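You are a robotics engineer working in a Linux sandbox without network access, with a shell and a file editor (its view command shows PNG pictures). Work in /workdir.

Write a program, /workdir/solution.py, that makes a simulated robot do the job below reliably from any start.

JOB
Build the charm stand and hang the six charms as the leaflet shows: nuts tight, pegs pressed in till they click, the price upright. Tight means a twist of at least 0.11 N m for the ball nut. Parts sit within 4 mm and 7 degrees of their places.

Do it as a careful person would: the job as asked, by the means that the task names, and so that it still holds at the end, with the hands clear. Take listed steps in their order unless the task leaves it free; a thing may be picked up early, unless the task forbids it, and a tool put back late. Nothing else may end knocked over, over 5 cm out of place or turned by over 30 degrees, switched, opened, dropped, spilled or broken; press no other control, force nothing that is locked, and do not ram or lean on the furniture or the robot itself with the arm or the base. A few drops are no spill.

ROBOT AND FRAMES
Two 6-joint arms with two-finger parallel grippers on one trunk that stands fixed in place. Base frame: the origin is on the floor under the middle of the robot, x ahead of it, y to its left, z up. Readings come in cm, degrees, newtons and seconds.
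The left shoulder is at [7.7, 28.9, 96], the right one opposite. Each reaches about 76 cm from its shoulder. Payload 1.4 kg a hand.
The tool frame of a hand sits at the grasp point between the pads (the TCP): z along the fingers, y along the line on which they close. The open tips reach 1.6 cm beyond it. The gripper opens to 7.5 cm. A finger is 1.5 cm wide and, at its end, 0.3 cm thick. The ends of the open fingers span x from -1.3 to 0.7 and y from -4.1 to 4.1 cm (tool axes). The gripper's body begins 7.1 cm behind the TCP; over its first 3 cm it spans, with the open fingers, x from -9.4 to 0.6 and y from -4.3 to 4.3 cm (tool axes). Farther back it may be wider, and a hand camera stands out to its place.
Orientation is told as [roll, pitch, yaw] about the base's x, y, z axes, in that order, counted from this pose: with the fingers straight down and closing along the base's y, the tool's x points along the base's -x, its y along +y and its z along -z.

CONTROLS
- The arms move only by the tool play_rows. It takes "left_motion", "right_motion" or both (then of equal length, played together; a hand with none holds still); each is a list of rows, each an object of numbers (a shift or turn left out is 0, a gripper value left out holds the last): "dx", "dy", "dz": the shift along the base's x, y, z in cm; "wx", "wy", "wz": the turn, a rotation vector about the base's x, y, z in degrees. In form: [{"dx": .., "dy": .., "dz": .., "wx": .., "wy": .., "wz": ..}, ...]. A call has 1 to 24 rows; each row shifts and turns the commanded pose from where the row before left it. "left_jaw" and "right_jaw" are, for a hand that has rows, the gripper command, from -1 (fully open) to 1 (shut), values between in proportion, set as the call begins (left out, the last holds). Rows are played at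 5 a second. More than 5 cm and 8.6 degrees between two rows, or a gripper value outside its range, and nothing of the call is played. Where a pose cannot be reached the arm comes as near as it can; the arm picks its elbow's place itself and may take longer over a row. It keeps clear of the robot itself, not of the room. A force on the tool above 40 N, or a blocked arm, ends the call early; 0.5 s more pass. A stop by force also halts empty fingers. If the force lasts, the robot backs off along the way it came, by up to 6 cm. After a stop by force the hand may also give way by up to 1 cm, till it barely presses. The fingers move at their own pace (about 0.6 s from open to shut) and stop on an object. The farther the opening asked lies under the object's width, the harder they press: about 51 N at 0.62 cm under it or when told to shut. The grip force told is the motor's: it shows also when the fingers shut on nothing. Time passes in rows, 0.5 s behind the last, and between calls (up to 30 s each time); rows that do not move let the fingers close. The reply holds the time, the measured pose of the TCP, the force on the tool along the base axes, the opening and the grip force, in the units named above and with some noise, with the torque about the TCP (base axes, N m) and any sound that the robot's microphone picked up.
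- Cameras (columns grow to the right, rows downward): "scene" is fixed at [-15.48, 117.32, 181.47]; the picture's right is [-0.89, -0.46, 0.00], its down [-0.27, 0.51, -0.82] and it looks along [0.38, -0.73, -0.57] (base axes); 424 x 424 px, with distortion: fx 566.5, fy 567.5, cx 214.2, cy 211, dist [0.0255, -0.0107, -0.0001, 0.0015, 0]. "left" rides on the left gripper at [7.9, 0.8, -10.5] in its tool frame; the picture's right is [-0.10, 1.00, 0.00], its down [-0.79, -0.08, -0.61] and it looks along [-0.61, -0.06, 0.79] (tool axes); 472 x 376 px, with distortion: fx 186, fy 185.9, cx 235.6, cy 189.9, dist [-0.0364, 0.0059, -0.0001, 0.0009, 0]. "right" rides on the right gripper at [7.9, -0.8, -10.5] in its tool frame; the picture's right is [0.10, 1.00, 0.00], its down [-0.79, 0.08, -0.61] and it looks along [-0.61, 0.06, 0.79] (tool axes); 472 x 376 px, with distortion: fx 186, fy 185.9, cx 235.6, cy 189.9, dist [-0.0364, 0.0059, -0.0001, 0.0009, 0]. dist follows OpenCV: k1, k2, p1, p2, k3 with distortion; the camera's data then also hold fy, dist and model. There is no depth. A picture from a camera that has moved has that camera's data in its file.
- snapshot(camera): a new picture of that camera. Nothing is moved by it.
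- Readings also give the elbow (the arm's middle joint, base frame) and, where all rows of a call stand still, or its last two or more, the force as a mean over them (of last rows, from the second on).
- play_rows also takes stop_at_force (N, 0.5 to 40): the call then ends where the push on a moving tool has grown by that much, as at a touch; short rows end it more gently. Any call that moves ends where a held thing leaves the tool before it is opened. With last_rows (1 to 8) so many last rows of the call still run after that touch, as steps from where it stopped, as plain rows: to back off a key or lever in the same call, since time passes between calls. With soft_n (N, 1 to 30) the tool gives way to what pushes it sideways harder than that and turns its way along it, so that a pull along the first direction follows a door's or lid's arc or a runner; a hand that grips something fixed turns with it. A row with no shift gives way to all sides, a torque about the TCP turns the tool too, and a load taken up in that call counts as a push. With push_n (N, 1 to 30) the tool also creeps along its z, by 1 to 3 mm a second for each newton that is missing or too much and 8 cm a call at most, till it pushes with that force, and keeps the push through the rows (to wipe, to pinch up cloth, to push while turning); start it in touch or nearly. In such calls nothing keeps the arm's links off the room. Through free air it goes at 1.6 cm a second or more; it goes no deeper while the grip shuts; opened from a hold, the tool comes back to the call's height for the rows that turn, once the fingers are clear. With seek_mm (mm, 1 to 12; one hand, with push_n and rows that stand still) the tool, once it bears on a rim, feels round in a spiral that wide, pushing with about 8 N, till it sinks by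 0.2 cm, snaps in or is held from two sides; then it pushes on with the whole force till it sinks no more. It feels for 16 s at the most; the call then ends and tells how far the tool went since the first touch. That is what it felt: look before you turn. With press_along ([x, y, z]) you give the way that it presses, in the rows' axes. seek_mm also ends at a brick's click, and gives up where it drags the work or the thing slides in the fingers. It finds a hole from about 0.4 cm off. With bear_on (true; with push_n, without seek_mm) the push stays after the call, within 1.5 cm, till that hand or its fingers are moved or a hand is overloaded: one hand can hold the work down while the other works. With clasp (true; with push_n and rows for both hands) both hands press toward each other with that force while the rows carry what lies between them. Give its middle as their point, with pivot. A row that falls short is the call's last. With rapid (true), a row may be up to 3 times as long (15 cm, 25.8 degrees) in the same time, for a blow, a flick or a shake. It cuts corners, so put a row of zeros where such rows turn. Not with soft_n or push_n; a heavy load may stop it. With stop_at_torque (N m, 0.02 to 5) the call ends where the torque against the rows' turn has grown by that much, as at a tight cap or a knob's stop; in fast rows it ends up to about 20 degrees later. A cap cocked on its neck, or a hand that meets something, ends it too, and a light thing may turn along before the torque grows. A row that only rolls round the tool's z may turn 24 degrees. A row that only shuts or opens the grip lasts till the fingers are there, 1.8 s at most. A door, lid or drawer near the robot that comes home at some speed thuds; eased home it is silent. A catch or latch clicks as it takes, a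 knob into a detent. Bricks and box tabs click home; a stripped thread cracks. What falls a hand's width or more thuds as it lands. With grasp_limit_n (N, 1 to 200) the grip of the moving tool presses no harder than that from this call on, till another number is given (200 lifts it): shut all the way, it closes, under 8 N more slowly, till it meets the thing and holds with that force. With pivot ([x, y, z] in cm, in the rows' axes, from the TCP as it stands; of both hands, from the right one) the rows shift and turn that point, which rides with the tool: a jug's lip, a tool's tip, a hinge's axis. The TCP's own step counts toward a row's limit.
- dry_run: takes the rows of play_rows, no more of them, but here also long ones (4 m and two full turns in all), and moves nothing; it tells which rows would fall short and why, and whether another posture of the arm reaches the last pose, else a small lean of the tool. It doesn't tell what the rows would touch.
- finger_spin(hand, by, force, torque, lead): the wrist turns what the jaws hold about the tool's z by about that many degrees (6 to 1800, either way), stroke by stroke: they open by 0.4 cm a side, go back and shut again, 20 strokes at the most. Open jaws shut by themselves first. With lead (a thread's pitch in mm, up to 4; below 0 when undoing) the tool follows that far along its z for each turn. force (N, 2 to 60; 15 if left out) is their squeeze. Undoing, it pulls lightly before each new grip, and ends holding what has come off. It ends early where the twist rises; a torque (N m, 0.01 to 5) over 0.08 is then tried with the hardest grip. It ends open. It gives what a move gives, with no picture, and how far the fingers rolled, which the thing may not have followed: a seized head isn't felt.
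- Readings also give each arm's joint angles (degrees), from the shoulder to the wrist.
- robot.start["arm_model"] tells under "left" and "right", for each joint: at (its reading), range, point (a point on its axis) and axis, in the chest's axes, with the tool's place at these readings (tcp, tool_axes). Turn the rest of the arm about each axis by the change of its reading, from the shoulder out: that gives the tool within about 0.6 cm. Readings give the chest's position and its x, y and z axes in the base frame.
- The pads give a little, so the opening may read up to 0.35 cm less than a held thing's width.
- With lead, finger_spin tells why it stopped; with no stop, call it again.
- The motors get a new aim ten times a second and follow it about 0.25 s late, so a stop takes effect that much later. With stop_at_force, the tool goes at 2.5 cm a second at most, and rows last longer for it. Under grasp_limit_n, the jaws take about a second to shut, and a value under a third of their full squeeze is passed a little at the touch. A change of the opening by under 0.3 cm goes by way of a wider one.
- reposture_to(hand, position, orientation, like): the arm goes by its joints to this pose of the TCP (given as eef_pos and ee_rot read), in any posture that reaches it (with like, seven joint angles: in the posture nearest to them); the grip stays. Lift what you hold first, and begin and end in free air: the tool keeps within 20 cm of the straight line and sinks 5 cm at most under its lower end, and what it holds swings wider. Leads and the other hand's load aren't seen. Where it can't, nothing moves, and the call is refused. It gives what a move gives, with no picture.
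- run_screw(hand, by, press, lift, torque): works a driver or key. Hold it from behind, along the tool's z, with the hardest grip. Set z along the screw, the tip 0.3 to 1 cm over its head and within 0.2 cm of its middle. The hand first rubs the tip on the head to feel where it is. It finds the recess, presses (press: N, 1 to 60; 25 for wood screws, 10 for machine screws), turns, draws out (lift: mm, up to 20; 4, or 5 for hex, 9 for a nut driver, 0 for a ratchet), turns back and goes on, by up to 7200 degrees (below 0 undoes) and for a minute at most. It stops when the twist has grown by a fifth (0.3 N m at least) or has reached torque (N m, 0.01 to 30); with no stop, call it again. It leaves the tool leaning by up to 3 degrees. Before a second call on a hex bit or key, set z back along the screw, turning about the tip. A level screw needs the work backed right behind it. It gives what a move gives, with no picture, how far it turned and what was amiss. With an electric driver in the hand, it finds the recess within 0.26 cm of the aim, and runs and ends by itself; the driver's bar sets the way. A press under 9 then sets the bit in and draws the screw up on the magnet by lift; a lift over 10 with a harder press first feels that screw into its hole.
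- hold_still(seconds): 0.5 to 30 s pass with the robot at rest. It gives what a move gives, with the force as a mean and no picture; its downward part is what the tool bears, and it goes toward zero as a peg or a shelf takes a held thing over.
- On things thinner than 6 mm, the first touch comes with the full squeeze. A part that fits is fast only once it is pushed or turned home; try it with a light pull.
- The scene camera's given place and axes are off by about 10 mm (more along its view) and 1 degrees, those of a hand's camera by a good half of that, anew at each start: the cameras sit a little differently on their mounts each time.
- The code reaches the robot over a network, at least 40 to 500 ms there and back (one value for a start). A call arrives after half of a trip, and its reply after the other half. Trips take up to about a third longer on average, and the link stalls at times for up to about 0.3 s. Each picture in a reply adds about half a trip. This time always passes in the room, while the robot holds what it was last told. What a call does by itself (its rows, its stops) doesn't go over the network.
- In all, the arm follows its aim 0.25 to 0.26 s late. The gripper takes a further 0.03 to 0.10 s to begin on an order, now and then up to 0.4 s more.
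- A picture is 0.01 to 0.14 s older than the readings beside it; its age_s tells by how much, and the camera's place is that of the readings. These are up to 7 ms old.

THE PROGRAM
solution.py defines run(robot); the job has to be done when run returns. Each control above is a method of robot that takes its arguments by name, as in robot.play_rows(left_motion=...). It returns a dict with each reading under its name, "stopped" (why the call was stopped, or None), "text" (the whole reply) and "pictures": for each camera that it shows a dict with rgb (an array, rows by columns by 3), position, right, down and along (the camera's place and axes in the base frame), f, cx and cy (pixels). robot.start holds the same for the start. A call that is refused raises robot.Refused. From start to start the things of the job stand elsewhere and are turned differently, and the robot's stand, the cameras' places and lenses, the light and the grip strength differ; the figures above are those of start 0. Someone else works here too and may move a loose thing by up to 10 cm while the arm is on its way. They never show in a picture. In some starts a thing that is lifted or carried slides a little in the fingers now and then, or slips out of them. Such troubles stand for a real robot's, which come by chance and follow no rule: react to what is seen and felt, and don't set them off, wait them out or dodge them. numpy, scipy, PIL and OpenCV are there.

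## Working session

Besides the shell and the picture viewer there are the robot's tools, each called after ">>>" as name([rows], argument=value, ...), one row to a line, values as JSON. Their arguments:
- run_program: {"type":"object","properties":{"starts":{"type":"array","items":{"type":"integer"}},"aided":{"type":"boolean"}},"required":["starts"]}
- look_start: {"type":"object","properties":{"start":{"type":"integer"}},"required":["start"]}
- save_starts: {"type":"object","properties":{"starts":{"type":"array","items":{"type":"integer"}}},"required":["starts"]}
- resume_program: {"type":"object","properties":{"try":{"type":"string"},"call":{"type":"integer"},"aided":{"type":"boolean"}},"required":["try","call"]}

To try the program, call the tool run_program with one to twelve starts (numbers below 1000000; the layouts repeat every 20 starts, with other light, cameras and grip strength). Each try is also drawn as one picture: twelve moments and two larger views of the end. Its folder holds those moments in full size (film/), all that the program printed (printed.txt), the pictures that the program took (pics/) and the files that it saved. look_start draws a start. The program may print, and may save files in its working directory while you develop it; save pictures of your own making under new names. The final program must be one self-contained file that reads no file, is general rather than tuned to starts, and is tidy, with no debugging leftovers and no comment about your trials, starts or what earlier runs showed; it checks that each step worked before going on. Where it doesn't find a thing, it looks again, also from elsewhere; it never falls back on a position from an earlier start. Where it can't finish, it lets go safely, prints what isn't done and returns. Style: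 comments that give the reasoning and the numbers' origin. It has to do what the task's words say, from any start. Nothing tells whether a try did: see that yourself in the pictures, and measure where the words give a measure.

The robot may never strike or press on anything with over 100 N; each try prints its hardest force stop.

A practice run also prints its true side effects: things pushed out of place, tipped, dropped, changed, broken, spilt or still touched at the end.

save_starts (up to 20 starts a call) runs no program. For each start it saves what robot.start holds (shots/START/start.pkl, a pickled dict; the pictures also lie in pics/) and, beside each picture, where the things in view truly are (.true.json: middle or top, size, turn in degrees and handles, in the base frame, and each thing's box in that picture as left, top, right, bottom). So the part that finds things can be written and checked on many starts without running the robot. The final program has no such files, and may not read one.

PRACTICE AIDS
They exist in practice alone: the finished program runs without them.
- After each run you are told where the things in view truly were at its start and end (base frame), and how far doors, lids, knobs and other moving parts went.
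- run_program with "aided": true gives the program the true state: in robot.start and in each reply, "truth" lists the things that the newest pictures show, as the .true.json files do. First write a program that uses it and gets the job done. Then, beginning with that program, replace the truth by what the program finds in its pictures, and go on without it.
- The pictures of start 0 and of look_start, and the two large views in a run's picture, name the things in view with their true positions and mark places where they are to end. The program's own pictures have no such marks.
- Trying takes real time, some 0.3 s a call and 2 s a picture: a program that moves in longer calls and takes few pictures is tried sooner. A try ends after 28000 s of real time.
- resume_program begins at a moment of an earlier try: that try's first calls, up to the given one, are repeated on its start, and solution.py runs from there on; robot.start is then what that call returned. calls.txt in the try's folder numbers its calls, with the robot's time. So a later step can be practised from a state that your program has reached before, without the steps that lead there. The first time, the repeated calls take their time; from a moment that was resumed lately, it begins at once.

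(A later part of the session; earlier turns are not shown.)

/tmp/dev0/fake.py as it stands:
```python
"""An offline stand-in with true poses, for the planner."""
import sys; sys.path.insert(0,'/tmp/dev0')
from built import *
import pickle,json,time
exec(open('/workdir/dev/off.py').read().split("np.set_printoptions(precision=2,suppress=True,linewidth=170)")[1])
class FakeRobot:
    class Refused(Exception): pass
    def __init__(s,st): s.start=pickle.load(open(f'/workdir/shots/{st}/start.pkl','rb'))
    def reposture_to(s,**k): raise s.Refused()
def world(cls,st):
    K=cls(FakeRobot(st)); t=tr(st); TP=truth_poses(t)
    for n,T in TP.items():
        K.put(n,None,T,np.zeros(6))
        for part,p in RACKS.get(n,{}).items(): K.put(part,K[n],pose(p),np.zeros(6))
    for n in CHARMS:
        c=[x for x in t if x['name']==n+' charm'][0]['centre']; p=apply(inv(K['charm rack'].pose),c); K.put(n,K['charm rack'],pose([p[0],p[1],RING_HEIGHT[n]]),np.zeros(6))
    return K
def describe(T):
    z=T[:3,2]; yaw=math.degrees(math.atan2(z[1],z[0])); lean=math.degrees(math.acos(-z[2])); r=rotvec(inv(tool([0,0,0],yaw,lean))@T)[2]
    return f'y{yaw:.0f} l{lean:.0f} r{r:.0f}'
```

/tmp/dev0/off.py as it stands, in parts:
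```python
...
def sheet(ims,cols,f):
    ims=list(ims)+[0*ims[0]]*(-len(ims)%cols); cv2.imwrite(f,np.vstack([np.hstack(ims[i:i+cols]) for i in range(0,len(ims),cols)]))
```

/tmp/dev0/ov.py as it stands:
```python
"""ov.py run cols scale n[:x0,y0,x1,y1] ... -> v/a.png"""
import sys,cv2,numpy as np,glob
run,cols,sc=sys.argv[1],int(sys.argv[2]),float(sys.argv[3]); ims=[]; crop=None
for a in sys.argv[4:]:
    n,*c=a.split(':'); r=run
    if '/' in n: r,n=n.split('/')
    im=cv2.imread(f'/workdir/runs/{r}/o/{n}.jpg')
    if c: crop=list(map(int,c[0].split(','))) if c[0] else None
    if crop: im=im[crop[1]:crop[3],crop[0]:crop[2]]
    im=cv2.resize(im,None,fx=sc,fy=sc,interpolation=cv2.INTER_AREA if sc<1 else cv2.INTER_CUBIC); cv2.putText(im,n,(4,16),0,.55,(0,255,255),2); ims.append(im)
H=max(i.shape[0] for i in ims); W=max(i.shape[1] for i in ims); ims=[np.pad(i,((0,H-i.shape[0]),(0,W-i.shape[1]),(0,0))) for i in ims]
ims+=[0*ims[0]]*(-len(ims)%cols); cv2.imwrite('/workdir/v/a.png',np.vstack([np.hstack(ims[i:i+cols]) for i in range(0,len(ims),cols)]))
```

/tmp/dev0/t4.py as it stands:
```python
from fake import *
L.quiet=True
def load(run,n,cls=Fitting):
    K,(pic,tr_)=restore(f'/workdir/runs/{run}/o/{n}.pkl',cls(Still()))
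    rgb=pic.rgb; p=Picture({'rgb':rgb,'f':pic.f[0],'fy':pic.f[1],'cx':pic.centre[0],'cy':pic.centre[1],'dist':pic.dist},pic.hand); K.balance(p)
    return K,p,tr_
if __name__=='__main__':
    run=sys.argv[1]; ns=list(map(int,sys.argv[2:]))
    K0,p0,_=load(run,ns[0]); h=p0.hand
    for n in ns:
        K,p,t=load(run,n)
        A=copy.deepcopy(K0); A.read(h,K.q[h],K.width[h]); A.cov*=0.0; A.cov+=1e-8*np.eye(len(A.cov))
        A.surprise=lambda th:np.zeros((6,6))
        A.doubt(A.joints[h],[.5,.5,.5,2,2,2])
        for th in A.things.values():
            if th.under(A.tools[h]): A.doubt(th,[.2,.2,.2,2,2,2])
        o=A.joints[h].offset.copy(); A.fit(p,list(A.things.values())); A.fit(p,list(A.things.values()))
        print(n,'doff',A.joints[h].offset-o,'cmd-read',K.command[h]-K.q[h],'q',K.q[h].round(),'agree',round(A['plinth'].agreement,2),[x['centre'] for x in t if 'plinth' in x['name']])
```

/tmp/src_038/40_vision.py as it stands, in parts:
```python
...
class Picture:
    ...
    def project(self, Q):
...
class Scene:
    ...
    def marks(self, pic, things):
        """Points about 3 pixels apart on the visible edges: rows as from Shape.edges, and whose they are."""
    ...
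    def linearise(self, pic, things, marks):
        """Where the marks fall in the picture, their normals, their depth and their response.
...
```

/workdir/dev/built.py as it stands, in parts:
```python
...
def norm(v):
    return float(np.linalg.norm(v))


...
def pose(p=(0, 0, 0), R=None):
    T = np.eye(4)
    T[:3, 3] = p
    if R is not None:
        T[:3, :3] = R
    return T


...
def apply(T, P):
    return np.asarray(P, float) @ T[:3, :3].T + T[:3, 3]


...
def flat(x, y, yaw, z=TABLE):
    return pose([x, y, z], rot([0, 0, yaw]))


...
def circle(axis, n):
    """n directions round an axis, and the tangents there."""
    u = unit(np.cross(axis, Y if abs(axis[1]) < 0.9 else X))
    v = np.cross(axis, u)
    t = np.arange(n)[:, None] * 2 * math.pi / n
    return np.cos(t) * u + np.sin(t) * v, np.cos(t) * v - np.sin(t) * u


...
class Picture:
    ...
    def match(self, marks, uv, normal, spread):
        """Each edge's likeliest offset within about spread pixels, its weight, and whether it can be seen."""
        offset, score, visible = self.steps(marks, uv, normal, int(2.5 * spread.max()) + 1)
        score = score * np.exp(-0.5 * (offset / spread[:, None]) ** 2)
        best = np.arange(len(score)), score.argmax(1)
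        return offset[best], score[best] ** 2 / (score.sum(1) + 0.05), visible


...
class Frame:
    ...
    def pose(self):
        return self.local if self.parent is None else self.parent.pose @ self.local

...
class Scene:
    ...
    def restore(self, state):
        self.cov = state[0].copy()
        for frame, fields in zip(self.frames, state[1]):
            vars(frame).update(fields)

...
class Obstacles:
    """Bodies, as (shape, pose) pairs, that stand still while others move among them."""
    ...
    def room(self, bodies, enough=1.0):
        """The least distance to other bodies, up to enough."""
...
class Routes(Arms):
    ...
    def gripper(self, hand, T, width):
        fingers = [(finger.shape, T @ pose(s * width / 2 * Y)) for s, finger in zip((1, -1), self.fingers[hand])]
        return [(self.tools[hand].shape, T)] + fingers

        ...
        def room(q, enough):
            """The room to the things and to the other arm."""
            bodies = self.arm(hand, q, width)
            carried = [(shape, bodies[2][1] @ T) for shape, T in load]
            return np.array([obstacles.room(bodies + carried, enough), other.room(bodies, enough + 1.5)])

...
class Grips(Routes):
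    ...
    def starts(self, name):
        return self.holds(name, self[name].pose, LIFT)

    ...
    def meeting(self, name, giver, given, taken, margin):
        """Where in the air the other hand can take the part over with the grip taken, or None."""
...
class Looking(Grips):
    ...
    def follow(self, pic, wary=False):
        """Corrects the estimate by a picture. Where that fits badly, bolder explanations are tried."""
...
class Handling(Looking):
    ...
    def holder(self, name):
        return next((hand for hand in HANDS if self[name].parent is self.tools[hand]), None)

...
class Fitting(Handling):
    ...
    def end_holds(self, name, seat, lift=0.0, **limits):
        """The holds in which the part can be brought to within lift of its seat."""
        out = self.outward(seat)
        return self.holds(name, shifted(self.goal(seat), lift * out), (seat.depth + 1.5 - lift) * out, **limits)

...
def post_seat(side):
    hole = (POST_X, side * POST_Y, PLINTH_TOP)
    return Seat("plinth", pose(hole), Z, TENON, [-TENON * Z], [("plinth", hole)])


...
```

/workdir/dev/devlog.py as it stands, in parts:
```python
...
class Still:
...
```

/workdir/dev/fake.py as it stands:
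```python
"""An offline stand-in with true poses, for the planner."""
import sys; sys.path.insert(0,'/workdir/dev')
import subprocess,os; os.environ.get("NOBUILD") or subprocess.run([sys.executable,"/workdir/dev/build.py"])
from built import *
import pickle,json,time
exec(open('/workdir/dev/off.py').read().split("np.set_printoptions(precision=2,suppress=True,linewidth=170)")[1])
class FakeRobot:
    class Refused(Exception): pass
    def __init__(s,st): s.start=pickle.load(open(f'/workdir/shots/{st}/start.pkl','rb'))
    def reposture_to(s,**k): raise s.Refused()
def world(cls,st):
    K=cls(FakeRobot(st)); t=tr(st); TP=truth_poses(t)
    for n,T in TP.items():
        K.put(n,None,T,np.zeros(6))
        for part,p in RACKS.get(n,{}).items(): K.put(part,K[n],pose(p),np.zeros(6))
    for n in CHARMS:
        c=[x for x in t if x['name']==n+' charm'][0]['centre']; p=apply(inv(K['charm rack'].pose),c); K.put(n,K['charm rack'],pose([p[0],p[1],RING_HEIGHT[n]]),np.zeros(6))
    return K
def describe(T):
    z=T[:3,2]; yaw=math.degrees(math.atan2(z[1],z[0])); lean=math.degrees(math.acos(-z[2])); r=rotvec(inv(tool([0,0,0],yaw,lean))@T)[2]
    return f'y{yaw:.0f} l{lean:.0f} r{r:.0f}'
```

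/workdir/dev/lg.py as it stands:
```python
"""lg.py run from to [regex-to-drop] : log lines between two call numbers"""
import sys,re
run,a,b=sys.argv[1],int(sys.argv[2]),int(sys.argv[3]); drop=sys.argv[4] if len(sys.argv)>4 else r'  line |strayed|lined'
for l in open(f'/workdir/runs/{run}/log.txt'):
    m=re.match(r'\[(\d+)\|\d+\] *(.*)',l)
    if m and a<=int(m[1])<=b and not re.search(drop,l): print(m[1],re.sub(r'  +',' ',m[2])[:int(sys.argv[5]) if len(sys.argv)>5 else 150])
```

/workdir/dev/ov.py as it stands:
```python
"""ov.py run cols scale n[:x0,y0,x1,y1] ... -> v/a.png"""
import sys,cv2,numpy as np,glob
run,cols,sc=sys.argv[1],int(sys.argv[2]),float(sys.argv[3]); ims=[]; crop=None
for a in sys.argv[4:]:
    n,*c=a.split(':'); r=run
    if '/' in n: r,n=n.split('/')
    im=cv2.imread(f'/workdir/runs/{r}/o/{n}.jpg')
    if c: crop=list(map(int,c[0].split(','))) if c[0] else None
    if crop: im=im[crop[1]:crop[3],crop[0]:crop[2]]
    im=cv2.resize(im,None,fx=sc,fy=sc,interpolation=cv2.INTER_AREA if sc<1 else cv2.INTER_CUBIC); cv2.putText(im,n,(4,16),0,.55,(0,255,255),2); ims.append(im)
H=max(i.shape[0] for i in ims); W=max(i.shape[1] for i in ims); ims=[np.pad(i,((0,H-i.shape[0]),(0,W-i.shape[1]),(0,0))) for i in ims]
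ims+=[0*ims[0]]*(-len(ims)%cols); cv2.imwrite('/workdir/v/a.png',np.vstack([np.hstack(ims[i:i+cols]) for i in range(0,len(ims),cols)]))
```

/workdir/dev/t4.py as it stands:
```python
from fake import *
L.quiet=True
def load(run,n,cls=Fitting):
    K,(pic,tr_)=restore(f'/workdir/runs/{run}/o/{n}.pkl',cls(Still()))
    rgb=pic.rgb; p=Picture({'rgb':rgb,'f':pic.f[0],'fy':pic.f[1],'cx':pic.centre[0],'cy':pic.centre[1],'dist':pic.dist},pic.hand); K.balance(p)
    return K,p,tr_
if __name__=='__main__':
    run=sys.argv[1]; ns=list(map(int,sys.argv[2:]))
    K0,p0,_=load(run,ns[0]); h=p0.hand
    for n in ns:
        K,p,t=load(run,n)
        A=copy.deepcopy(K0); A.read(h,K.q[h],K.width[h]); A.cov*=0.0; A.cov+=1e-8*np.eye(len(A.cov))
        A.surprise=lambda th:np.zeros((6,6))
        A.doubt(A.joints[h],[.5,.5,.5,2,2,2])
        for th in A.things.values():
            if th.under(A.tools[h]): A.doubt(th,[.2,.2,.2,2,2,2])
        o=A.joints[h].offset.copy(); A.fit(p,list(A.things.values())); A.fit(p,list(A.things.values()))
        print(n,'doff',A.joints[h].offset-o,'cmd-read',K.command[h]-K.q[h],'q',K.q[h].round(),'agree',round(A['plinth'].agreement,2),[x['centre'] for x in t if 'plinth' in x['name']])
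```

```bash
cd /workdir/dev; cat > t14.py <<'E'
from t4 import *
K,_=restore('/workdir/runs/038_start60/ck_draw.pkl',Job(Still())); name='post 1'; s=post_seat(-1)
S=K.starts(name); E=K.end_holds(name,s); print(len(S),len(E),K[name].pose[:3,3])
def key(h): return (h.hand[0],round(float(h.grip.pose[2,3]),1),round(math.degrees(math.acos(-h.grip.pose[2,2]))),int(np.sign(h.grip.pose[2,0])))
def uniq(H):
    d={}
    for h in H: d.setdefault(key(h),h)
    return d
S,E=uniq(S),uniq(E)
print([(k,round(float(h.cost),1)) for k,h in S.items()])
def margin(g,tk):
    r=[]
    for hand,still,other in (('left',g,tk),('right',tk,g)):
        H=Obstacles(K.gripper(hand,still.pose,still.width))
        steps=[K.gripper(OTHER[hand],other.pose@pose(-b*Z),w) for b,w in ((0,other.width),(0,other.width+GAP),(1.5,other.width+GAP),(4,other.width+GAP))]
        r.append(min(H.room(x,3) for x in steps))
    return min(r)
out=[]
for a,h in S.items():
    for b,e in E.items():
        if a[0]!=b[0]:
            for i,turn in enumerate(SYMMETRY['post']):
                tk=e.grip._replace(pose=turn@e.grip.pose); m=margin(h.grip,tk)
                if m>0.5: out.append((round(float(m),1),a,b,round(float(h.cost+e.cost),1),round(float(gap(h.grip.pose,tk.pose)[1])),h,tk))
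out.sort(key=lambda o:-o[0]); print(len(out))
for o in out[:25]: print(o[:5],K.meeting(name,'left',o[5].grip,o[6],0.4) is not None)
E
time python3 t14.py | sed 's/np.float64//g' | head -40; sed -n 1,142p ../src/20_shapes.py | grep -n "def solid" -A22
```

```text
42 48 [66.33 16.19 76.42]
[(('l', 7.2, 70, -1), 0.2), (('l', 7.2, 60, -1), 0.2), (('l', 7.0, 60, -1), 0.5), (('l', 11.6, 80, -1), 0.6), (('l', 11.6, 70, -1), 0.6), (('l', 11.6, 60, -1), 0.6), (('l', 7.9, 60, -1), 0.6), (('l', 8.0, 50, -1), 0.6), (('l', 11.6, 50, -1), 0.6), (('l', 6.3, 60, -1), 0.7), (('l', 6.3, 70, -1), 0.8), (('l', 12.0, 80, -1), 1.0), (('l', 12.2, 70, -1), 1.0), (('l', 12.3, 60, -1), 1.0), (('l', 12.4, 50, -1), 1.0), (('l', 11.9, 90, -1), 1.2), (('l', 11.6, 90, -1), 1.4), (('l', 6.9, 70, -1), 1.5), (('l', 7.8, 70, -1), 1.6), (('l', 11.7, 40, -1), 2.3), (('l', 12.5, 40, -1), 2.8)]
6
(0.6, ('l', 12.2, 70, -1), ('r', 6.9, 70, -1), 1.9, 180) True
(0.6, ('l', 12.3, 60, -1), ('r', 6.9, 70, -1), 1.9, 180) True
(0.6, ('l', 6.9, 70, -1), ('r', 12.2, 70, -1), 2.5, 180) True
(0.6, ('l', 6.9, 70, -1), ('r', 12.3, 60, -1), 2.5, 180) True
(0.5, ('l', 6.9, 70, -1), ('r', 12.5, 40, -1), 2.5, 180) True
(0.5, ('l', 12.5, 40, -1), ('r', 6.9, 70, -1), 3.7, 180) True
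26:    def solid(self, corners, opaque=True, spacing=0.7):
27-        corners = np.asarray(corners, float)
28-        hull = ConvexHull(corners)
29-        middle = (corners.min(0) + corners.max(0)) / 2
30-        radius = np.linalg.norm(corners - middle, axis=1).max()
31-        self.solids.append((np.unique(hull.equations.round(4), axis=0), middle, radius, opaque))
32-        self.corners = np.vstack([self.corners, corners[hull.vertices]])
33-        points = [corners]
34-        for a, b, c in corners[hull.simplices]:
35-            n = math.ceil(max(norm(a - b), norm(b - c), norm(c - a)) / spacing)
36-            i, j = np.nonzero(np.add.outer(np.arange(n + 1), np.arange(n + 1)) <= n)
37-            points.append(a + np.outer(i / n, b - a) + np.outer(j / n, c - a))
38-        points = np.vstack(points)
39-        first = np.unique(np.round(points / spacing), axis=0, return_index=True)[1]
40-        self.skin = np.vstack([self.skin, points[np.union1d(first, hull.vertices)]])
41-        return self
42-
43-    def prism(self, outline, x0, x1, material, opaque=True):
44-        """An outline of (y, z) points, anticlockwise, drawn out along x."""
45-        pts = np.array([[0.0, y, z] for y, z in outline])
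46-        normals = unit(np.cross(np.roll(pts, -1, 0) - pts, X))
47-        for a, b, n, before in zip(pts, np.roll(pts, -1, 0), normals, np.roll(normals, 1, 0)):
48-            self.straight(a + x0 * X, b + x0 * X, n, -X, material)
real	0m3.493s
user	0m3.394s
sys	0m0.072s
```

```bash
cd /workdir && grep -E "STEP peg 1" runs/038_start66/log.txt; python3 dev/lg.py 038_start66 170 300 "  line |strayed" 165
```

```text
[169|282] STEP peg 1
171 LOOK 69 left nut0:0.53/15 star:0.25/12 tree:0.20/10 house:0.50/10
171 CHECK peg 3 27 0.96
173 LOOK 70 left peg1:0.56/36 star:0.00/10 flower:0.53/19 butterfly:0.54/13 tree:0.00/10 house:0.50/10
173 CHECK peg 3 27 0.7
175 at grip [0.14 0.04 0.11] [-0.18 0.18 -0.1 ]
176 clasp peg 3 left 1.22 of 1.4
178 LOOK 71 left peg3:0.36/11 star:0.25/12 butterfly:0.46/13
178 PICKED peg 3 11 0.36 3.06
180 LOOK 72 left peg3:0.54/13 house:0.15/20
182 surprise peg 3 0.33 9.46 10.69
182 LOOK 73 right header:0.29/21 pegrack:0.50/18 peg3:0.50/90
185 LOOK 74 left peg3:0.45/11 house:0.21/19
186 LOOK 75 right pegrack:0.42/19 peg3:0.78/77
187 lined [-0.67 -0.04 -0.06] [0.05 0.12 0.04] elbow 92.59
203 touched [-0.03 0.01 0.04]
205 LOOK 76 left peg3:0.45/11 house:0.14/14
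206 LOOK 77 right pegrack:0.47/17 peg3:0.66/76
206 pressed 7 [-0.11 0.14 0.21]
209 LOOK 78 left peg3:0.45/11 house:0.20/20
210 LOOK 79 right pegrack:0.40/15 peg3:0.78/79
210 PECK peg 3 0 [False] [0. 0.01 0. ] [-0.11 0.14 0.21] [(58.1, -5.5, 89.5, -87.0, 90), (39.6, 4.3, 75.8, -95.0, 90)]
212 lined [-0.77 0.03 -0.05] [0.05 0.12 0.04] elbow 94.31
219 touched [ 0.11 -0.1 -0.01]
221 surprise charm rack 4.55 9.05 3.47
221 LOOK 80 left peg3:0.45/11 house:0.12/16
222 surprise rail 9.49 14.39 4.42
222 LOOK 81 right pegrack:0.40/15 peg3:0.72/74
222 pressed 7 [-0.1 0.07 0.09]
225 surprise charm rack 7.45 12.39 2.77
225 LOOK 82 left peg3:0.64/11 house:0.26/19
226 LOOK 83 right pegrack:0.43/14 peg3:0.78/83
229 LOOK 84 left peg3:0.55/11 house:0.26/19
230 LOOK 85 right pegrack:0.47/19 peg3:0.72/75
230 PECK peg 3 1 [False] [-0.09 0.03 0.01] [-0.1 0.07 0.09] [(58.1, -5.5, 89.5, -87.0, 90), (39.6, 4.3, 75.8, -95.0, 90)]
230 lined [-0.51 -0.03 -0.02] [0.03 0.09 0.02] elbow 94.07
233 touched [-0.37 -0.04 -0.1 ]
235 surprise charm rack 5.67 10.1 3.2
235 LOOK 86 left peg3:0.45/11 house:0.24/17
236 surprise plinth 16.19 21.16 2.83
236 LOOK 87 right pegrack:0.50/20 peg3:0.72/71
236 pressed 7 [-0.17 0.35 0.06]
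239 surprise charm rack 8.61 13.43 2.65
239 LOOK 88 left peg3:0.55/11 house:0.15/20
240 LOOK 89 right pegrack:0.50/18 peg3:0.63/76
240 PECK peg 3 2 [False] [-0.09 -0.04 0.02] [-0.17 0.35 0.06] [(58.1, -5.5, 89.5, -87.0, 90), (39.6, 4.3, 75.8, -95.0, 90)]
247 lined [-0.96 -0.07 0.06] [0.07 0.11 0.06] elbow 95.35
252 touched [-0.1 -0.09 -0.07]
254 LOOK 90 left peg3:0.45/11 house:0.15/13
255 LOOK 91 right pegrack:0.47/19 peg3:0.74/77
255 pressed 7 [-0.15 0.12 0.08]
258 LOOK 92 left peg3:0.55/11 house:0.30/20
259 surprise plinth 13.33 17.77 4.32
259 LOOK 93 right pegrack:0.38/16 peg3:0.67/79
262 LOOK 94 left peg3:0.64/11 house:0.26/19
263 LOOK 95 right pegrack:0.44/18 peg3:0.76/74
263 PECK peg 3 3 [False] [-0.09 -0.09 0.02] [-0.15 0.12 0.08] [(58.1, -5.5, 89.5, -87.0, 90), (39.6, 4.3, 75.8, -95.0, 90)]
267 lined [-0.51 0.12 -0.08] [0.05 0.09 0.04] elbow 93.67
274 touched [-0.4 0.16 -0.04]
276 LOOK 96 left peg3:0.45/11 house:0.23/13
277 LOOK 97 right pegrack:0.50/18 peg3:0.71/73
277 pressed 7 [-0.17 0.5 0.12]
280 LOOK 98 left peg3:0.45/11 house:0.17/18
281 LOOK 99 right pegrack:0.44/16 peg3:0.81/75
281 PECK peg 3 4 [False] [-0.11 0.13 0. ] [-0.17 0.5 0.12] [(58.1, -5.5, 89.5, -87.0, 90), (39.6, 4.3, 75.8, -95.0, 90)]
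287 lined [-1.05 -0.14 -0.03] [0.06 0.1 0.06] elbow 95.0
294 touched [-0.5 -0.07 -0.01]
296 LOOK 100 left peg3:0.45/11 house:0.18/17
297 LOOK 101 right pegrack:0.47/17 peg3:0.71/75
297 pressed 7 [-0.18 0.37 0.12]
300 LOOK 102 left peg3:0.58/12 house:0.14/21
```

```bash
cd /workdir && python3 dev/ov.py 038_start66 2 0.7 74 75 76 77; python3 dev/lg.py 038_start66 186 210 "LOOK|strayed" 165;  grep -E "^\[(18[6-9]|19[0-9]|20[0-4])\|" runs/038_start66/trace.txt | cut -c1-170
```

```text
186 line [-0.01 0.31 -0.22] [0.32]
187 line [ 0. -0.01 -0.06] [0.18]
187 lined [-0.67 -0.04 -0.06] [0.05 0.12 0.04] elbow 92.59
187 line [ 0. -0.01 -0.06] [0.58]
188 line [ 0. -0.03 0.01] [0.58]
189 line [ 0. -0.04 0.02] [0.59]
190 line [ 0. -0.05 0.03] [0.56]
191 line [-0.01 0.13 0.04] [0.41]
192 line [ 0. -0.03 0.06] [0.54]
193 line [ 0. -0.02 0.04] [0.54]
194 line [ 0. -0.02 0.08] [0.55]
195 line [-0.01 0.14 0.07] [0.33]
196 line [ 0.01 -0.15 0.08] [0.62]
197 line [ 0. -0.09 0.08] [1.01]
198 line [-0.01 0.21 -0.44] [0.42]
199 line [-0.01 0.13 -0.06] [0.31]
200 line [-0. 0. 0.05] [0.41]
201 line [ 0. -0.02 0.06] [0.41]
202 line [ 0. -0.02 0.05] [0.41]
203 line [-0. 0. 0.04] [0.38]
203 touched [-0.03 0.01 0.04]
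206 pressed 7 [-0.11 0.14 0.21]
210 PECK peg 3 0 [False] [0. 0.01 0. ] [-0.11 0.14 0.21] [(58.1, -5.5, 89.5, -87.0, 90), (39.6, 4.3, 75.8, -95.0, 90)]
210 line [-0.01 0.27 0.07] [0.11]
[187|310] left 0 aim [ 50.17 -17.16  91.68] miss [ 0.21 -0.08 -0.07] dq [-0.09  0.45 -0.68  0.26  0.01  0.19] q [ 45.  46.  93. -33.  99.  70.] w 1.22
[188|312] left 0 aim [ 50.45 -17.18  91.63] miss [-0.06 -0.07  0.04] dq [ 0.08 -0.01  0.03 -0.16 -0.04 -0.14] q [ 45.  46.  93. -33.  99.  70.] w 1.22
[189|313] left 0 aim [ 50.46 -17.17  91.66] miss [-0.09 -0.08  0.01] dq [ 0.09 -0.    0.02 -0.04 -0.05 -0.02] q [ 45.  46.  93. -33.  99.  69.] w 1.22
[190|314] left 0 aim [ 50.46 -17.17  91.65] miss [-0.06 -0.09  0.02] dq [ 0.08  0.03 -0.08  0.05 -0.04  0.18] q [ 45.  46.  93. -33.  99.  69.] w 1.22
[191|315] left 0 aim [ 50.49 -17.17  91.66] miss [ 0.05  0.08 -0.  ] dq [-0.06 -0.03  0.09 -0.11  0.06 -0.17] q [ 45.  46.  93. -33.  99.  69.] w 1.22
[192|316] left 0 aim [ 50.46 -17.16  91.65] miss [-0.04 -0.06  0.03] dq [ 0.03  0.01 -0.08  0.07 -0.1   0.1 ] q [ 45.  46.  93. -33.  98.  69.] w 1.22
[193|317] left 0 aim [ 50.48 -17.16  91.66] miss [-0.06 -0.06 -0.03] dq [ 0.08  0.01 -0.04  0.08  0.01 -0.19] q [ 45.  46.  93. -33.  98.  69.] w 1.22
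[194|318] left 0 aim [ 50.43 -17.2   91.62] miss [-0.01 -0.02  0.05] dq [ 0.05 -0.04 -0.01  0.04  0.12  0.2 ] q [ 45.  46.  93. -33.  99.  69.] w 1.22
[195|319] left 0 aim [ 50.54 -17.06  91.68] miss [ 0.09  0.08 -0.01] dq [-0.14  0.05  0.05 -0.2  -0.1   0.  ] q [ 45.  46.  93. -33.  97.  69.] w 1.22
[196|320] left 0 aim [ 50.54 -17.06  91.66] miss [-0.18 -0.19  0.01] dq [ 0.27 -0.02 -0.1   0.19  0.15 -0.05] q [ 45.  46.  92. -33.  97.  68.] w 1.22
[197|321] left 0 aim [ 50.55 -17.07  91.66] miss [-0.13 -0.12  0.  ] dq [ 0.13  0.01  0.02 -0.04 -0.09  0.03] q [ 45.  46.  92. -33.  97.  68.] w 1.22
[198|322] left 0 aim [ 51.09 -17.03  91.45] miss [-0.11  0.12 -0.38] dq [-0.01 -0.08  0.08  1.    0.   -0.06] q [ 44.  47.  93. -35.  97.  68.] w 1.22
[199|323] left 0 aim [ 51.07 -17.01  91.49] miss [ 0.01  0.03 -0.09] dq [ 0.    0.03 -0.04  0.15  0.07 -0.28] q [ 44.  48.  93. -36.  97.  68.] w 1.22
[200|324] left 0 aim [ 51.   -17.08  91.43] miss [-0.01 -0.04  0.1 ] dq [ 0.02 -0.01  0.04 -0.25 -0.01  0.3 ] q [ 45.  48.  93. -36.  97.  69.] w 1.22
[201|325] left 0 aim [ 50.99 -17.1   91.49] miss [-0.   -0.03  0.03] dq [ 0.    0.02 -0.03 -0.03 -0.04  0.2 ] q [ 45.  48.  93. -36.  97.  69.] w 1.22
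[202|326] left 0 aim [ 50.99 -17.11  91.47] miss [-0.   -0.01  0.  ] dq [ 0.   -0.   -0.04  0.08 -0.04 -0.04] q [ 45.  48.  93. -36.  97.  68.] w 1.22
[203|328] left 0 aim [ 50.99 -17.11  91.45] miss [ 0.03  0.01 -0.02] dq [ 0.    0.04 -0.   -0.09  0.08 -0.09] q [ 45.  48.  93. -36.  97.  68.] w 1.22
```

View /workdir/v/a.png

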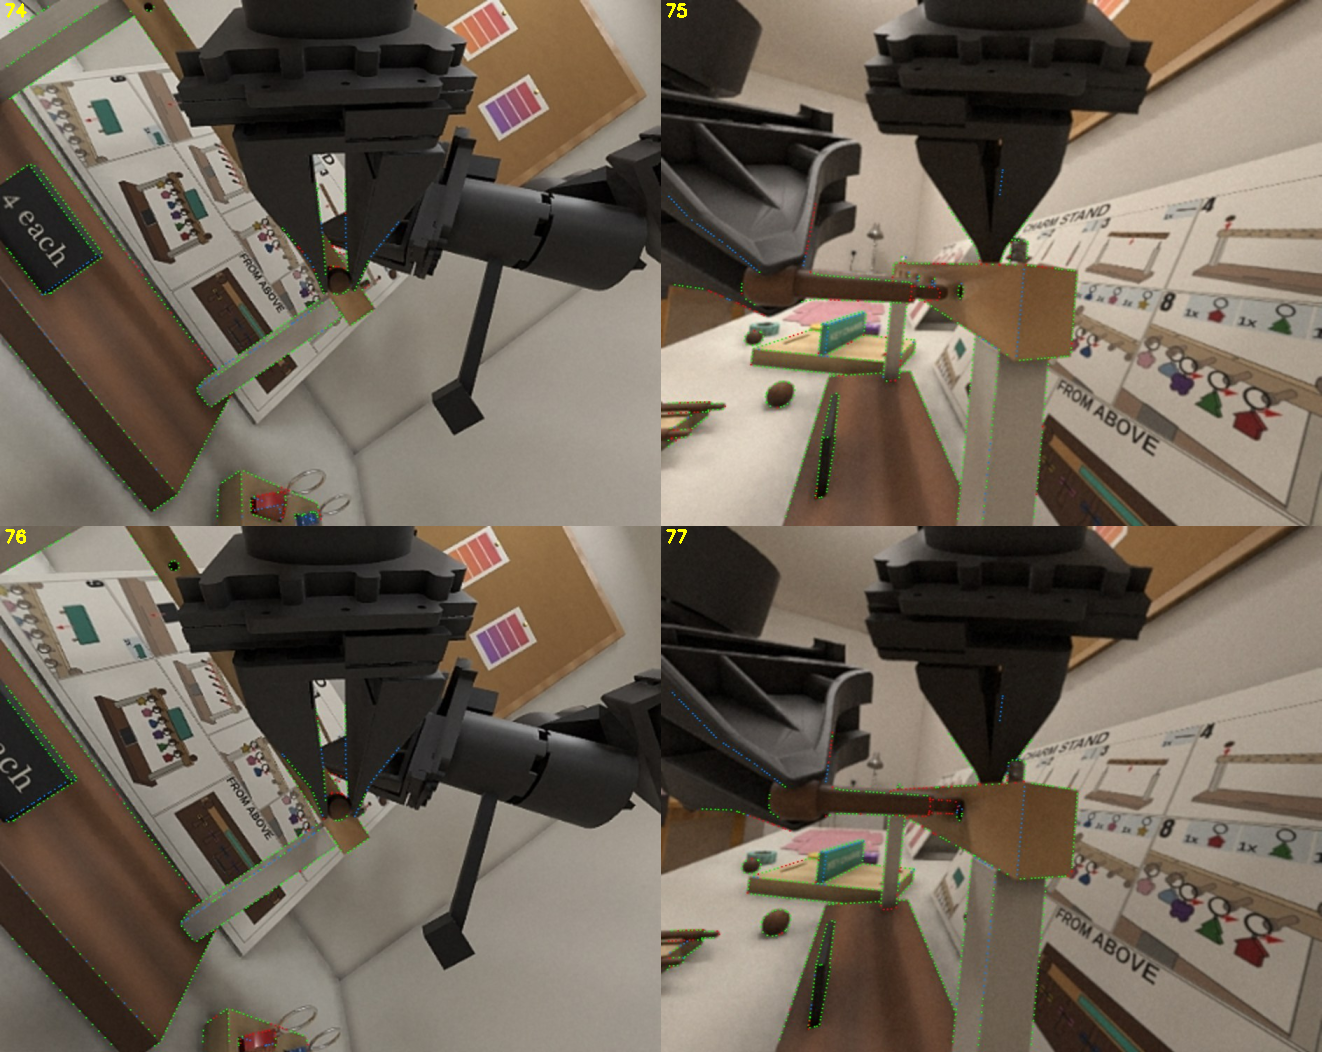

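```bash
cd /workdir/dev && cat > zp.py <<'E'
"""zp.py run name point(x,y,z) halfwidth n... : raw zoom round a thing's point, with the model beside it"""
from t4 import *
run,name,pt,hw=sys.argv[1],sys.argv[2],np.array(eval(sys.argv[3]),float),int(sys.argv[4]); ims=[]; S=int(os.environ.get('S',330))
for n in sys.argv[5:]:
    r=run
    if '/' in n: r,n=n.split('/')
    K,p,t=load(r,n,Job); K.follow(p); h=p.hand
    c=apply(inv(K.eyes[h].pose),apply(K[name].pose,pt)); u=p.project(c[None])[0] if hasattr(p,'project') else None
    u=np.ravel(u)[:2]; sc=S/(2*hw); M=np.array([[-sc,0,S/2+sc*u[0]],[0,-sc,S/2+sc*u[1]]])
    im=cv2.warpAffine((np.clip(p.rgb[:,:,::-1]*1.3,0,1)**.8*255).astype(np.uint8),M,(S,S),flags=cv2.INTER_CUBIC); im2=im.copy()
    th=list(K.things.values()); m=K.marks(p,th); uv=K.linearise(p,th,m)[0]
    for q in uv@M[:,:2].T+M[:,2]: cv2.circle(im2,tuple(np.int32(q).tolist()),1,(0,255,0),-1)
    cv2.putText(im,n+h[0],(4,16),0,.55,(0,255,255),2); ims+=[im,im2] if not os.environ.get('ONE') else [im2]
sheet(ims,int(os.environ.get('C',4)),'/workdir/v/a.png')
E
sed -n 1,120p ../src/40_vision.py | grep -n "def " ; python3 zp.py 038_start66 "peg 3" 0,0,0 40 74 75 76 77 86 87 96 97
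```

```text
4:def sample(image, uv):
12:def likeness(tint, colour):
26:    def __init__(self, data, hand):
37:    def project(self, Q):
46:    def within(self, Q, uv, margin=4):
49:    def map(self, material):
54:    def lookup(self, Q, material):
59:    def rate(self, probes, poses):
69:    def steps(self, marks, uv, normal, reach):
95:    def match(self, marks, uv, normal, spread):
119:def twist(d):
```

View /workdir/v/a.png

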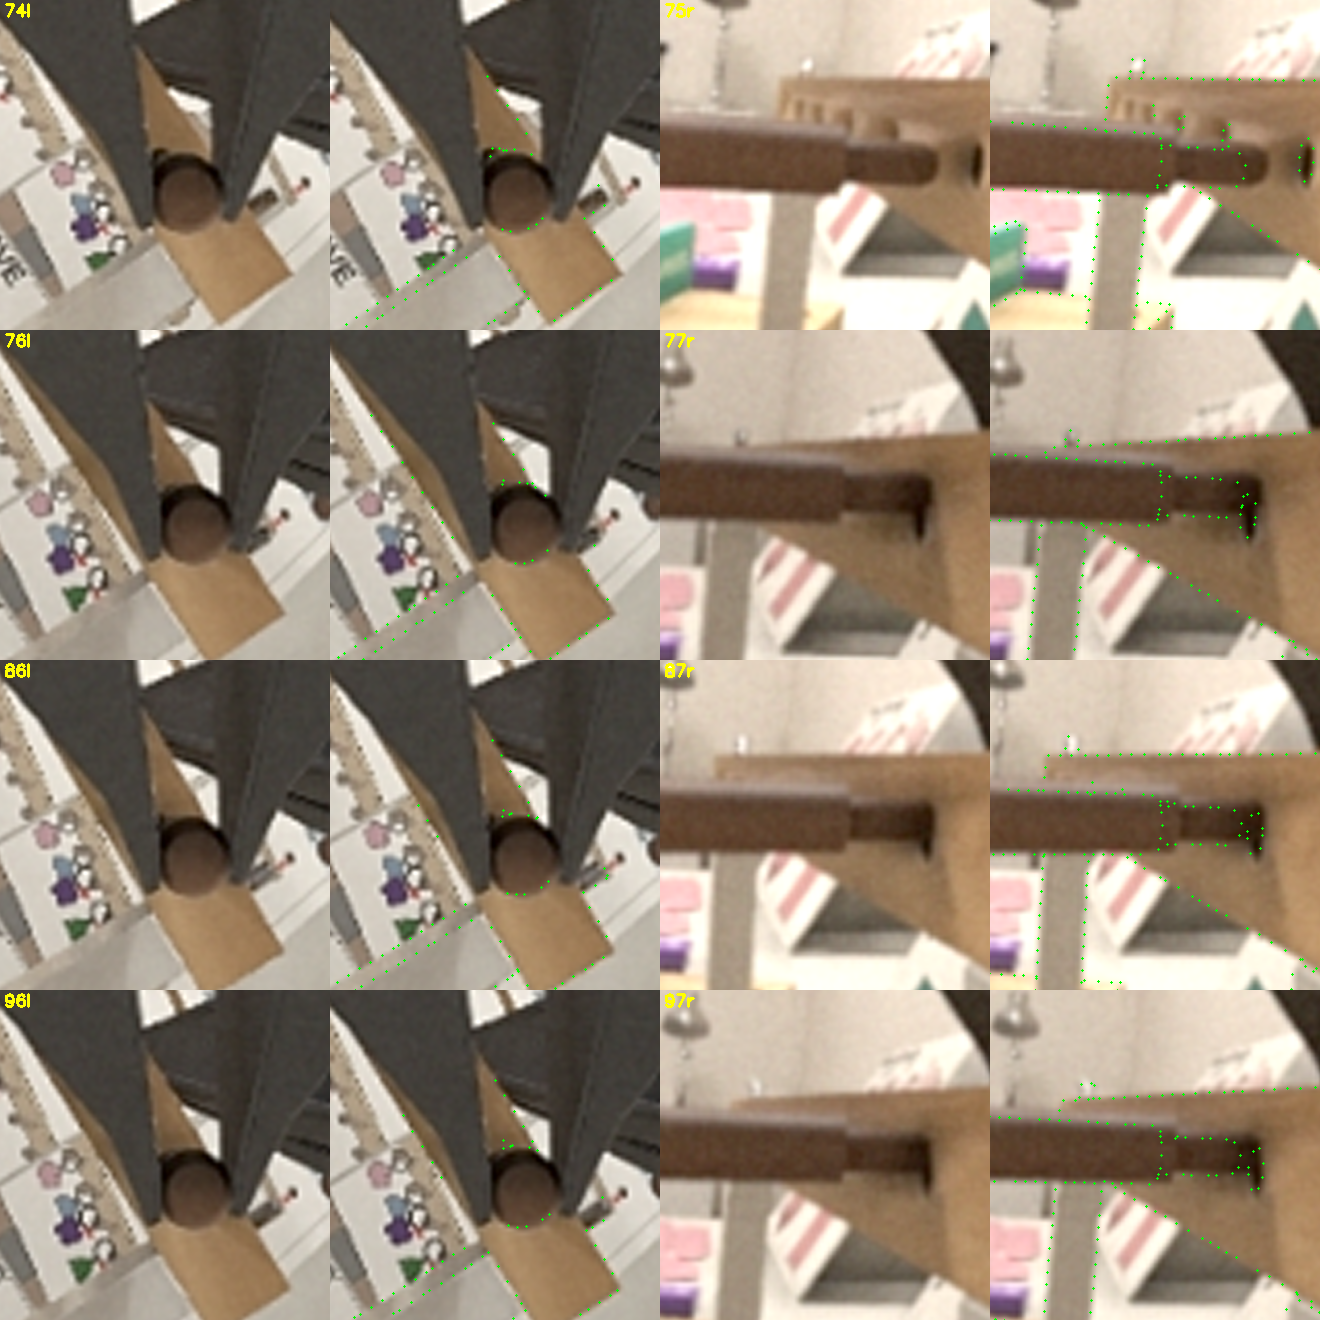

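```bash
cd /workdir/dev && cat > t15.py <<'E'
from t4 import *
import re
for run,a,b in (('038_start66',170,560),('038_start61',200,720),('038_start62',200,480),('038_start76',540,1030)):
    print(run); last=None
    for l in open(f'/workdir/runs/{run}/log.txt'):
        m=re.match(r'\[(\d+)\|\d+\] *(.*)',l)
        if not m or not a<=int(m[1])<=b: continue
        t=m[2]
        if t.startswith('LOOK'): last=int(t.split()[1])
        if t.startswith('touched'): touched=t[8:]
        if t.startswith(('snapped','FAILED','peg plans')): print('  ',m[1],t[:60])
        if t.startswith('pressed 7'):
            K,p,tr_=load(run,last,Job); n=[x for x in K.things if x[:4]=='peg ' and K.holder(x)][0]
            rail=[x for x in tr_ if x['name']=='peg rail']; pegs=[x for x in tr_ if x['name']=='charm peg' and x['centre'][2]>85]
            if not rail or not pegs: continue
            c=apply(K[n].pose,(-1.85,0,0)); pg=min(pegs,key=lambda x:norm(x['centre']-c)); R=flat(*rail[0]['centre'][:2],rail[0]['yaw']+90,rail[0]['centre'][2]-1.2)
            est=inv(K['rail'].pose)@K[n].pose
            tc=apply(inv(R),pg['centre']); ec=apply(est,(-1.85,0,0))
            print('  ',m[1],last,K.holder(n)[0],'touch',touched,'pressed',t[10:],'true c',tc.round(2),'yaw',pg['yaw']-rail[0]['yaw'],'tilt',pg['tilt'],'est c',ec,'dir',np.degrees(est[1:3,0]).round(1))
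E
python3 t15.py
```

```text
038_start66
   366 FAILED press_peg (1,) it doesn't go in press_peg>enter
   377 peg plans [[2.0, 1.9, 1.9, 2.1, 1.9, 2.2], [1.9, 1.8, 2.1, 2
   556 FAILED press_peg (1,) it doesn't go in press_peg>enter
038_start61
   301 snapped 14
   308 peg plans [[2.1, 2.1, 2.5, 2.9, 2.1], [2.2, 2.2, 2.2, 2.9, 3
   349 104 l touch [ 0.11  0.07 -0.04] pressed [ 0.44  0.2  -0.1 ] true c [-3.22 -6.94  1.1 ] yaw 0.0 tilt 91 est c [-3.45 -6.76  1.22] dir [ 0.3 -0.4]
   352 snapped 14
   359 peg plans [[2.1, 2.5, 2.9, 2.9], [2.2, 2.2, 2.9, 3.3]] [[2.6
   393 115 l touch [-0.    0.01  0.02] pressed [-0.12 -0.35  0.4 ] true c [-2.72 -6.95  1.2 ] yaw 0.0 tilt 90 est c [-4.03 -2.36  1.26] dir [-1.7  1.2]
   409 119 l touch [0.06 0.05 0.  ] pressed [-0.12  0.    0.12] true c [-2.6 -6.9  1.2] yaw 1.0 tilt 90 est c [-3.95 -2.27  1.31] dir [-1.5  1.7]
   424 123 l touch [ 0.05 -0.02  0.04] pressed [-0.14  0.04  0.17] true c [-2.7 -6.9  1.2] yaw 1.0 tilt 90 est c [-4.03 -2.26  1.24] dir [-2.1  3.3]
   444 127 l touch [-0.05 -0.03  0.01] pressed [-0.12  0.01  0.13] true c [-2.7 -6.9  1.2] yaw 0.0 tilt 90 est c [-3.96 -2.27  1.37] dir [-1.4  1.1]
   460 131 l touch [ 0.1  -0.15  0.  ] pressed [-0.12  0.05  0.1 ] true c [-2.7 -6.9  1.2] yaw 1.0 tilt 90 est c [-3.91 -2.32  1.25] dir [-1.1  2.3]
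   475 135 l touch [ 0.1  -0.01 -0.  ] pressed [-0.11  0.12  0.11] true c [-2.7 -6.9  1.2] yaw 1.0 tilt 89 est c [-3.92 -2.25  1.26] dir [-1.   2.1]
   499 139 l touch [ 0.3  -0.04 -0.06] pressed [-0.11  0.08  0.01] true c [-2.6 -6.9  1.3] yaw 2.0 tilt 89 est c [-3.91 -2.33  1.15] dir [-0.1  2.6]
   523 145 l touch [-0.34  0.04 -0.  ] pressed [-0.09  0.47  0.24] true c [-2.7 -6.9  1.2] yaw 0.0 tilt 90 est c [-3.91 -1.89  1.51] dir [1.3 1.2]
   542 149 l touch [-0.38 -0.04  0.04] pressed [-0.08  0.54  0.25] true c [-2.6 -6.9  1.2] yaw 0.0 tilt 90 est c [-3.9  -1.87  1.47] dir [1.4 1.7]
   546 FAILED press_peg (3,) it doesn't go in press_peg>enter
   556 peg plans [[1.6, 1.9, 2.7, 2.9], [1.6, 2.1, 3.1, 3.4]] [[3.3
   579 161 l touch [ 0.02 -0.01  0.  ] pressed [-0.08  0.12  0.1 ] true c [-2.7 -6.9  1.2] yaw 0.0 tilt 90 est c [-3.88  2.38  1.34] dir [0.7 1. ]
   597 165 l touch [ 0.16 -0.01  0.06] pressed [-0.08  0.11  0.11] true c [-2.7 -6.9  1.2] yaw 1.0 tilt 90 est c [-3.86  2.43  1.32] dir [0.6 2.1]
   614 169 l touch [ 0.23 -0.01 -0.08] pressed [-0.08  0.21 -0.06] true c [-2.7 -6.9  1.2] yaw 1.0 tilt 89 est c [-3.86  2.43  1.14] dir [0.8 1.9]
   628 173 l touch [ 0.11 -0.01 -0.03] pressed [-0.08  0.11  0.09] true c [-2.7 -6.9  1.2] yaw 0.0 tilt 90 est c [-3.89  2.36  1.3 ] dir [1.3 1.8]
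   642 177 l touch [ 0.17  0.08 -0.01] pressed [-0.09  0.17  0.12] true c [-2.6 -6.9  1.2] yaw 1.0 tilt 89 est c [-3.91  2.37  1.22] dir [1.  3.4]
   657 181 l touch [ 0.04  0.07 -0.  ] pressed [-0.07  0.13  0.11] true c [-2.7 -6.9  1.2] yaw 0.0 tilt 90 est c [-3.93  2.34  1.3 ] dir [1.8 2.1]
   683 185 l touch [ 0.18 -0.21  0.14] pressed [-0.08 -0.07  0.27] true c [-2.7 -6.9  1.3] yaw 1.0 tilt 89 est c [-3.91  2.11  1.32] dir [1.7 4.2]
   701 191 l touch [-0.43  0.14 -0.08] pressed [-0.06  0.69  0.21] true c [-2.7 -6.9  1.2] yaw 0.0 tilt 90 est c [-3.92  2.84  1.43] dir [4.3 2.4]
   716 195 l touch [ 0.16 -0.12  0.11] pressed [-0.06  0.02  0.17] true c [-2.7 -6.9  1.2] yaw 0.0 tilt 90 est c [-3.87  2.15  1.3 ] dir [2.3 3. ]
   720 FAILED press_peg (3,) it doesn't go in press_peg>enter
038_start62
   210 peg plans [[3.8, 3.1, 2.1, 2.1, 2.1, 2.1], [2.2, 2.2, 2.2, 3
   237 89 l touch [-0.19 -0.01  0.02] pressed [ 0.45  0.11 -0.12] true c [ -3.1  -11.55   1.1 ] yaw -1.0 tilt 92 est c [ -3.63 -11.36   1.2 ] dir [0.2 0.6]
   240 snapped 14
   247 peg plans [[3.8, 3.0, 3.1, 3.0, 2.1], [2.2, 2.2, 2.2, 3.6, 4
   291 100 r touch [ 0.01 -0.04 -0.1 ] pressed [-0.07  0.09 -0.05] true c [-3.79 11.87  1.2 ] yaw -1.0 tilt 90 est c [-3.96 11.74  1.24] dir [-2.  -0.3]
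   304 104 r touch [ 0.13 -0.06 -0.04] pressed [ 0.61 -0.05 -0.08] true c [-3.3 11.6  1.1] yaw 2.0 tilt 92 est c [-3.26 11.44  1.16] dir [-1.   0.9]
   307 snapped 14
   314 peg plans [[4.0, 3.1, 3.0, 2.1], [2.2, 3.1, 4.2, 6.3]] [[2.6
   341 115 l touch [-0.04  0.06  0.  ] pressed [ 0.43  0.1  -0.16] true c [ -2.7  -11.51   1.2 ] yaw -1.0 tilt 91 est c [-3.53 -6.74  1.21] dir [0.1 0. ]
   344 snapped 14
   351 peg plans [[6.6, 3.1, 3.0], [2.2, 3.1, 4.6]] [[2.5, 2.7, 2.6
   378 126 l touch [0.26 0.11 0.03] pressed [ 0.53  0.02 -0.03] true c [ -2.7  -11.45   1.1 ] yaw -1.0 tilt 90 est c [-3.43 -2.34  1.21] dir [1.1 0.6]
   381 snapped 14
   388 peg plans [[5.2, 3.1], [2.6, 4.0]] [[2.5, 2.5], [2.5, 2.5]]
   420 137 l touch [-0.3   0.09  0.04] pressed [-0.12  0.35  0.19] true c [-2.7  11.45  1.2 ] yaw 0.0 tilt 90 est c [-4.06  2.61  1.44] dir [1.7 0.6]
   436 143 l touch [0.3  0.02 0.02] pressed [ 0.52 -0.17  0.03] true c [-2.6  11.45  1.2 ] yaw 0.0 tilt 91 est c [-3.4   2.03  1.28] dir [2.5 1.2]
   442 snapped 18
   449 peg plans [[6.3], [3.3]] [[2.7], [2.7]]
038_start76
   545 FAILED press_peg (1,) the fingers missed it press_peg>fetch>
   554 peg plans [[4.7, 4.3, 4.8, 2.5, 3.0, 3.4], [4.7, 3.2, 3.8, 4
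   595 snapped 14
   602 peg plans [[4.5, 3.5, 2.2, 2.0, 2.0], [2.3, 3.2, 4.2, 4.6, 5
   813 FAILED press_peg (2,) it doesn't go in press_peg>enter
   824 peg plans [[4.1, 3.0, 2.6, 2.2, 2.5], [1.9, 2.8, 3.7, 4.9, 5
   1026 FAILED press_peg (2,) out of reach press_peg>enter>probe>set
```

```bash
cd /workdir && python3 dev/lg.py 038_start63 470 510 "  line " 200; echo; python3 dev/lg.py 038_start71 468 506 "  line " 200; grep -n "nut" runs/038_start71/log.txt | grep -E "STROKE" | head -2 | cut -c1-150
```

```text
472 !! play_rows stopped in row 7 (left hand): the torque grew by the amount asked; the commanded pose is now the measured one
473 STROKE nut 0 27 24.05 True 2.47 0.02 [(75.2, -100.0), (91.9, -80.0)] [(61.8, 0.4, 74.9, -73.0, 0)]
480 LOOK 122 left 
480 DONE left nut tight 786 s cpu 43
480 CHECKPOINT left_nut_tight call 480
480 STEP right nut on
480 PLAN nut 1 right [-0.75 0. 2.12] [ 0.77 0. -0.64] NoneType
483 LOOK 123 right peg0:0.58/50
483 CHECK nut 1 30 0.87
485 LOOK 124 right peg0:0.41/29
485 CHECK nut 1 30 0.9
488 at grip [-1.12 -0.14 -0.44] [ 0.35 -1.64 0.28]
489 clasp nut 1 right 0.0 of 2.6
489 FAILED start_nut ('nut 1',) the fingers missed it start_nut>fetch>pick>clasp
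494 strayed? peg rack 0.58 0.38 (0.1525860395121752, 0.9197416237841327)
494 LOOK 125 left peg2:0.58/12 peg3:0.38/13 peg4:0.58/12 nut0:0.44/9 flower:0.50/6
495 LOOK 126 right peg0:0.52/42
498 strayed? peg rack 0.64 0.43 (0.18730011793382592, 0.402060982680121)
498 strayed? charm rack 0.2 0.33 (0.3485780650639064, 0.7933774071536928)
498 LOOK 127 left peg2:0.57/14 peg4:0.50/14 nut0:0.56/9 star:0.00/6 flower:0.17/6
499 strayed? peg rack 0.63 0.5 (0.1759668923774917, 0.2232490595807988)
499 strayed? charm rack 0.48 0.58 (0.24243653853761699, 0.39456019606152926)
499 LOOK 128 right peg1:0.50/16 nut0:0.25/8 cloud:0.50/6 house:0.57/7
499 PLAN nut 1 right [0.75 0. 2.12] [-0.77 0. -0.64] NoneType
502 LOOK 129 right peg0:0.59/54
502 CHECK nut 1 29 0.9
504 LOOK 130 right peg0:0.21/29
504 CHECK nut 1 30 0.97
507 at grip [-1.16 -0.22 -0.41] [ 0.39 -1.55 0.23]
508 clasp nut 1 right 0.0 of 2.6
508 FAILED start_nut ('nut 1',) the fingers missed it start_nut>fetch>pick>clasp

469 !! play_rows stopped in row 5 (left hand): the torque grew by the amount asked; the commanded pose is now the measured one
470 STROKE nut 0 30 12.7 True 2.38 0.0 [(91.8, -51.0)] [(63.4, -3.2, 74.9, -87.0, 0)]
477 LOOK 125 left 
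477 DONE left nut tight 771 s cpu 44
477 CHECKPOINT left_nut_tight call 477
477 STEP right nut on
477 PLAN nut 1 right [-0.75 0. 2.12] [ 0.77 0. -0.64] NoneType
481 LOOK 126 right peg0:0.52/25 peg1:0.46/28 peg2:0.30/30 peg3:0.45/31
481 CHECK nut 1 32 1.0
483 LOOK 127 right peg0:0.46/28 peg1:0.57/30 peg2:0.44/34
483 CHECK nut 1 34 1.0
486 at grip [-1.12 0.03 -0.22] [-0.25 -1.84 0.35]
487 clasp nut 1 right 0.0 of 2.6
487 FAILED start_nut ('nut 1',) the fingers missed it start_nut>fetch>pick>clasp
492 strayed? kit rack 0.69 0.52 (0.18900934324831445, 0.30629333364277994)
492 strayed? peg rack 0.7 0.45 (0.20219533358285985, 0.2873549016898688)
492 LOOK 128 left peg4:0.43/7
493 surprise nut 1 7.78 11.85 4.86
493 strayed? peg rack 0.38 0.38 (4.851567320964503, 8.040120947678375)
493 LOOK 129 right peg0:0.52/27 peg1:0.23/30 peg2:0.30/33
495 LOOK 130 left peg4:0.57/14
496 strayed? peg rack 0.42 0.4 (0.27204431945544244, 0.24411913481672445)
496 strayed? charm rack 0.38 0.5 (0.10698081246999934, 0.3324415756609208)
496 LOOK 131 right peg0:0.43/14 peg1:0.40/15 peg2:0.33/15 peg3:0.44/16 peg4:0.40/15 peg5:0.53/17 charmrack:0.49/71 star:0.57/7 house:0.43/7
496 PLAN nut 1 right [-0.75 0. 2.12] [ 0.77 0. -0.64] NoneType
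498 LOOK 132 right peg1:0.46/28 peg2:0.34/32 peg3:0.36/36
498 CHECK nut 1 31 1.0
500 LOOK 133 right price:0.56/9 peg0:0.52/27 peg1:0.48/29 peg2:0.21/34
500 CHECK nut 1 36 1.0
503 at grip [-0.96 -0.17 -0.14] [-0.07 -1.39 0.41]
504 clasp nut 1 right 0.0 of 2.6
504 FAILED start_nut ('nut 1',) the fingers missed it start_nut>fetch>pick>clasp
310:[316|455] STROKE nut 0 0 89.52 False 2.38 0.63 [(92.4, -84.0)] [(62.7, -3.5, 74.9, -86.0, 0)]
311:[319|467] STROKE nut 0 1 89.41 False 2.38 0.6 [(92.4, -173.0)] [(62.7, -3.5, 74.9, -86.0, 0)]
```

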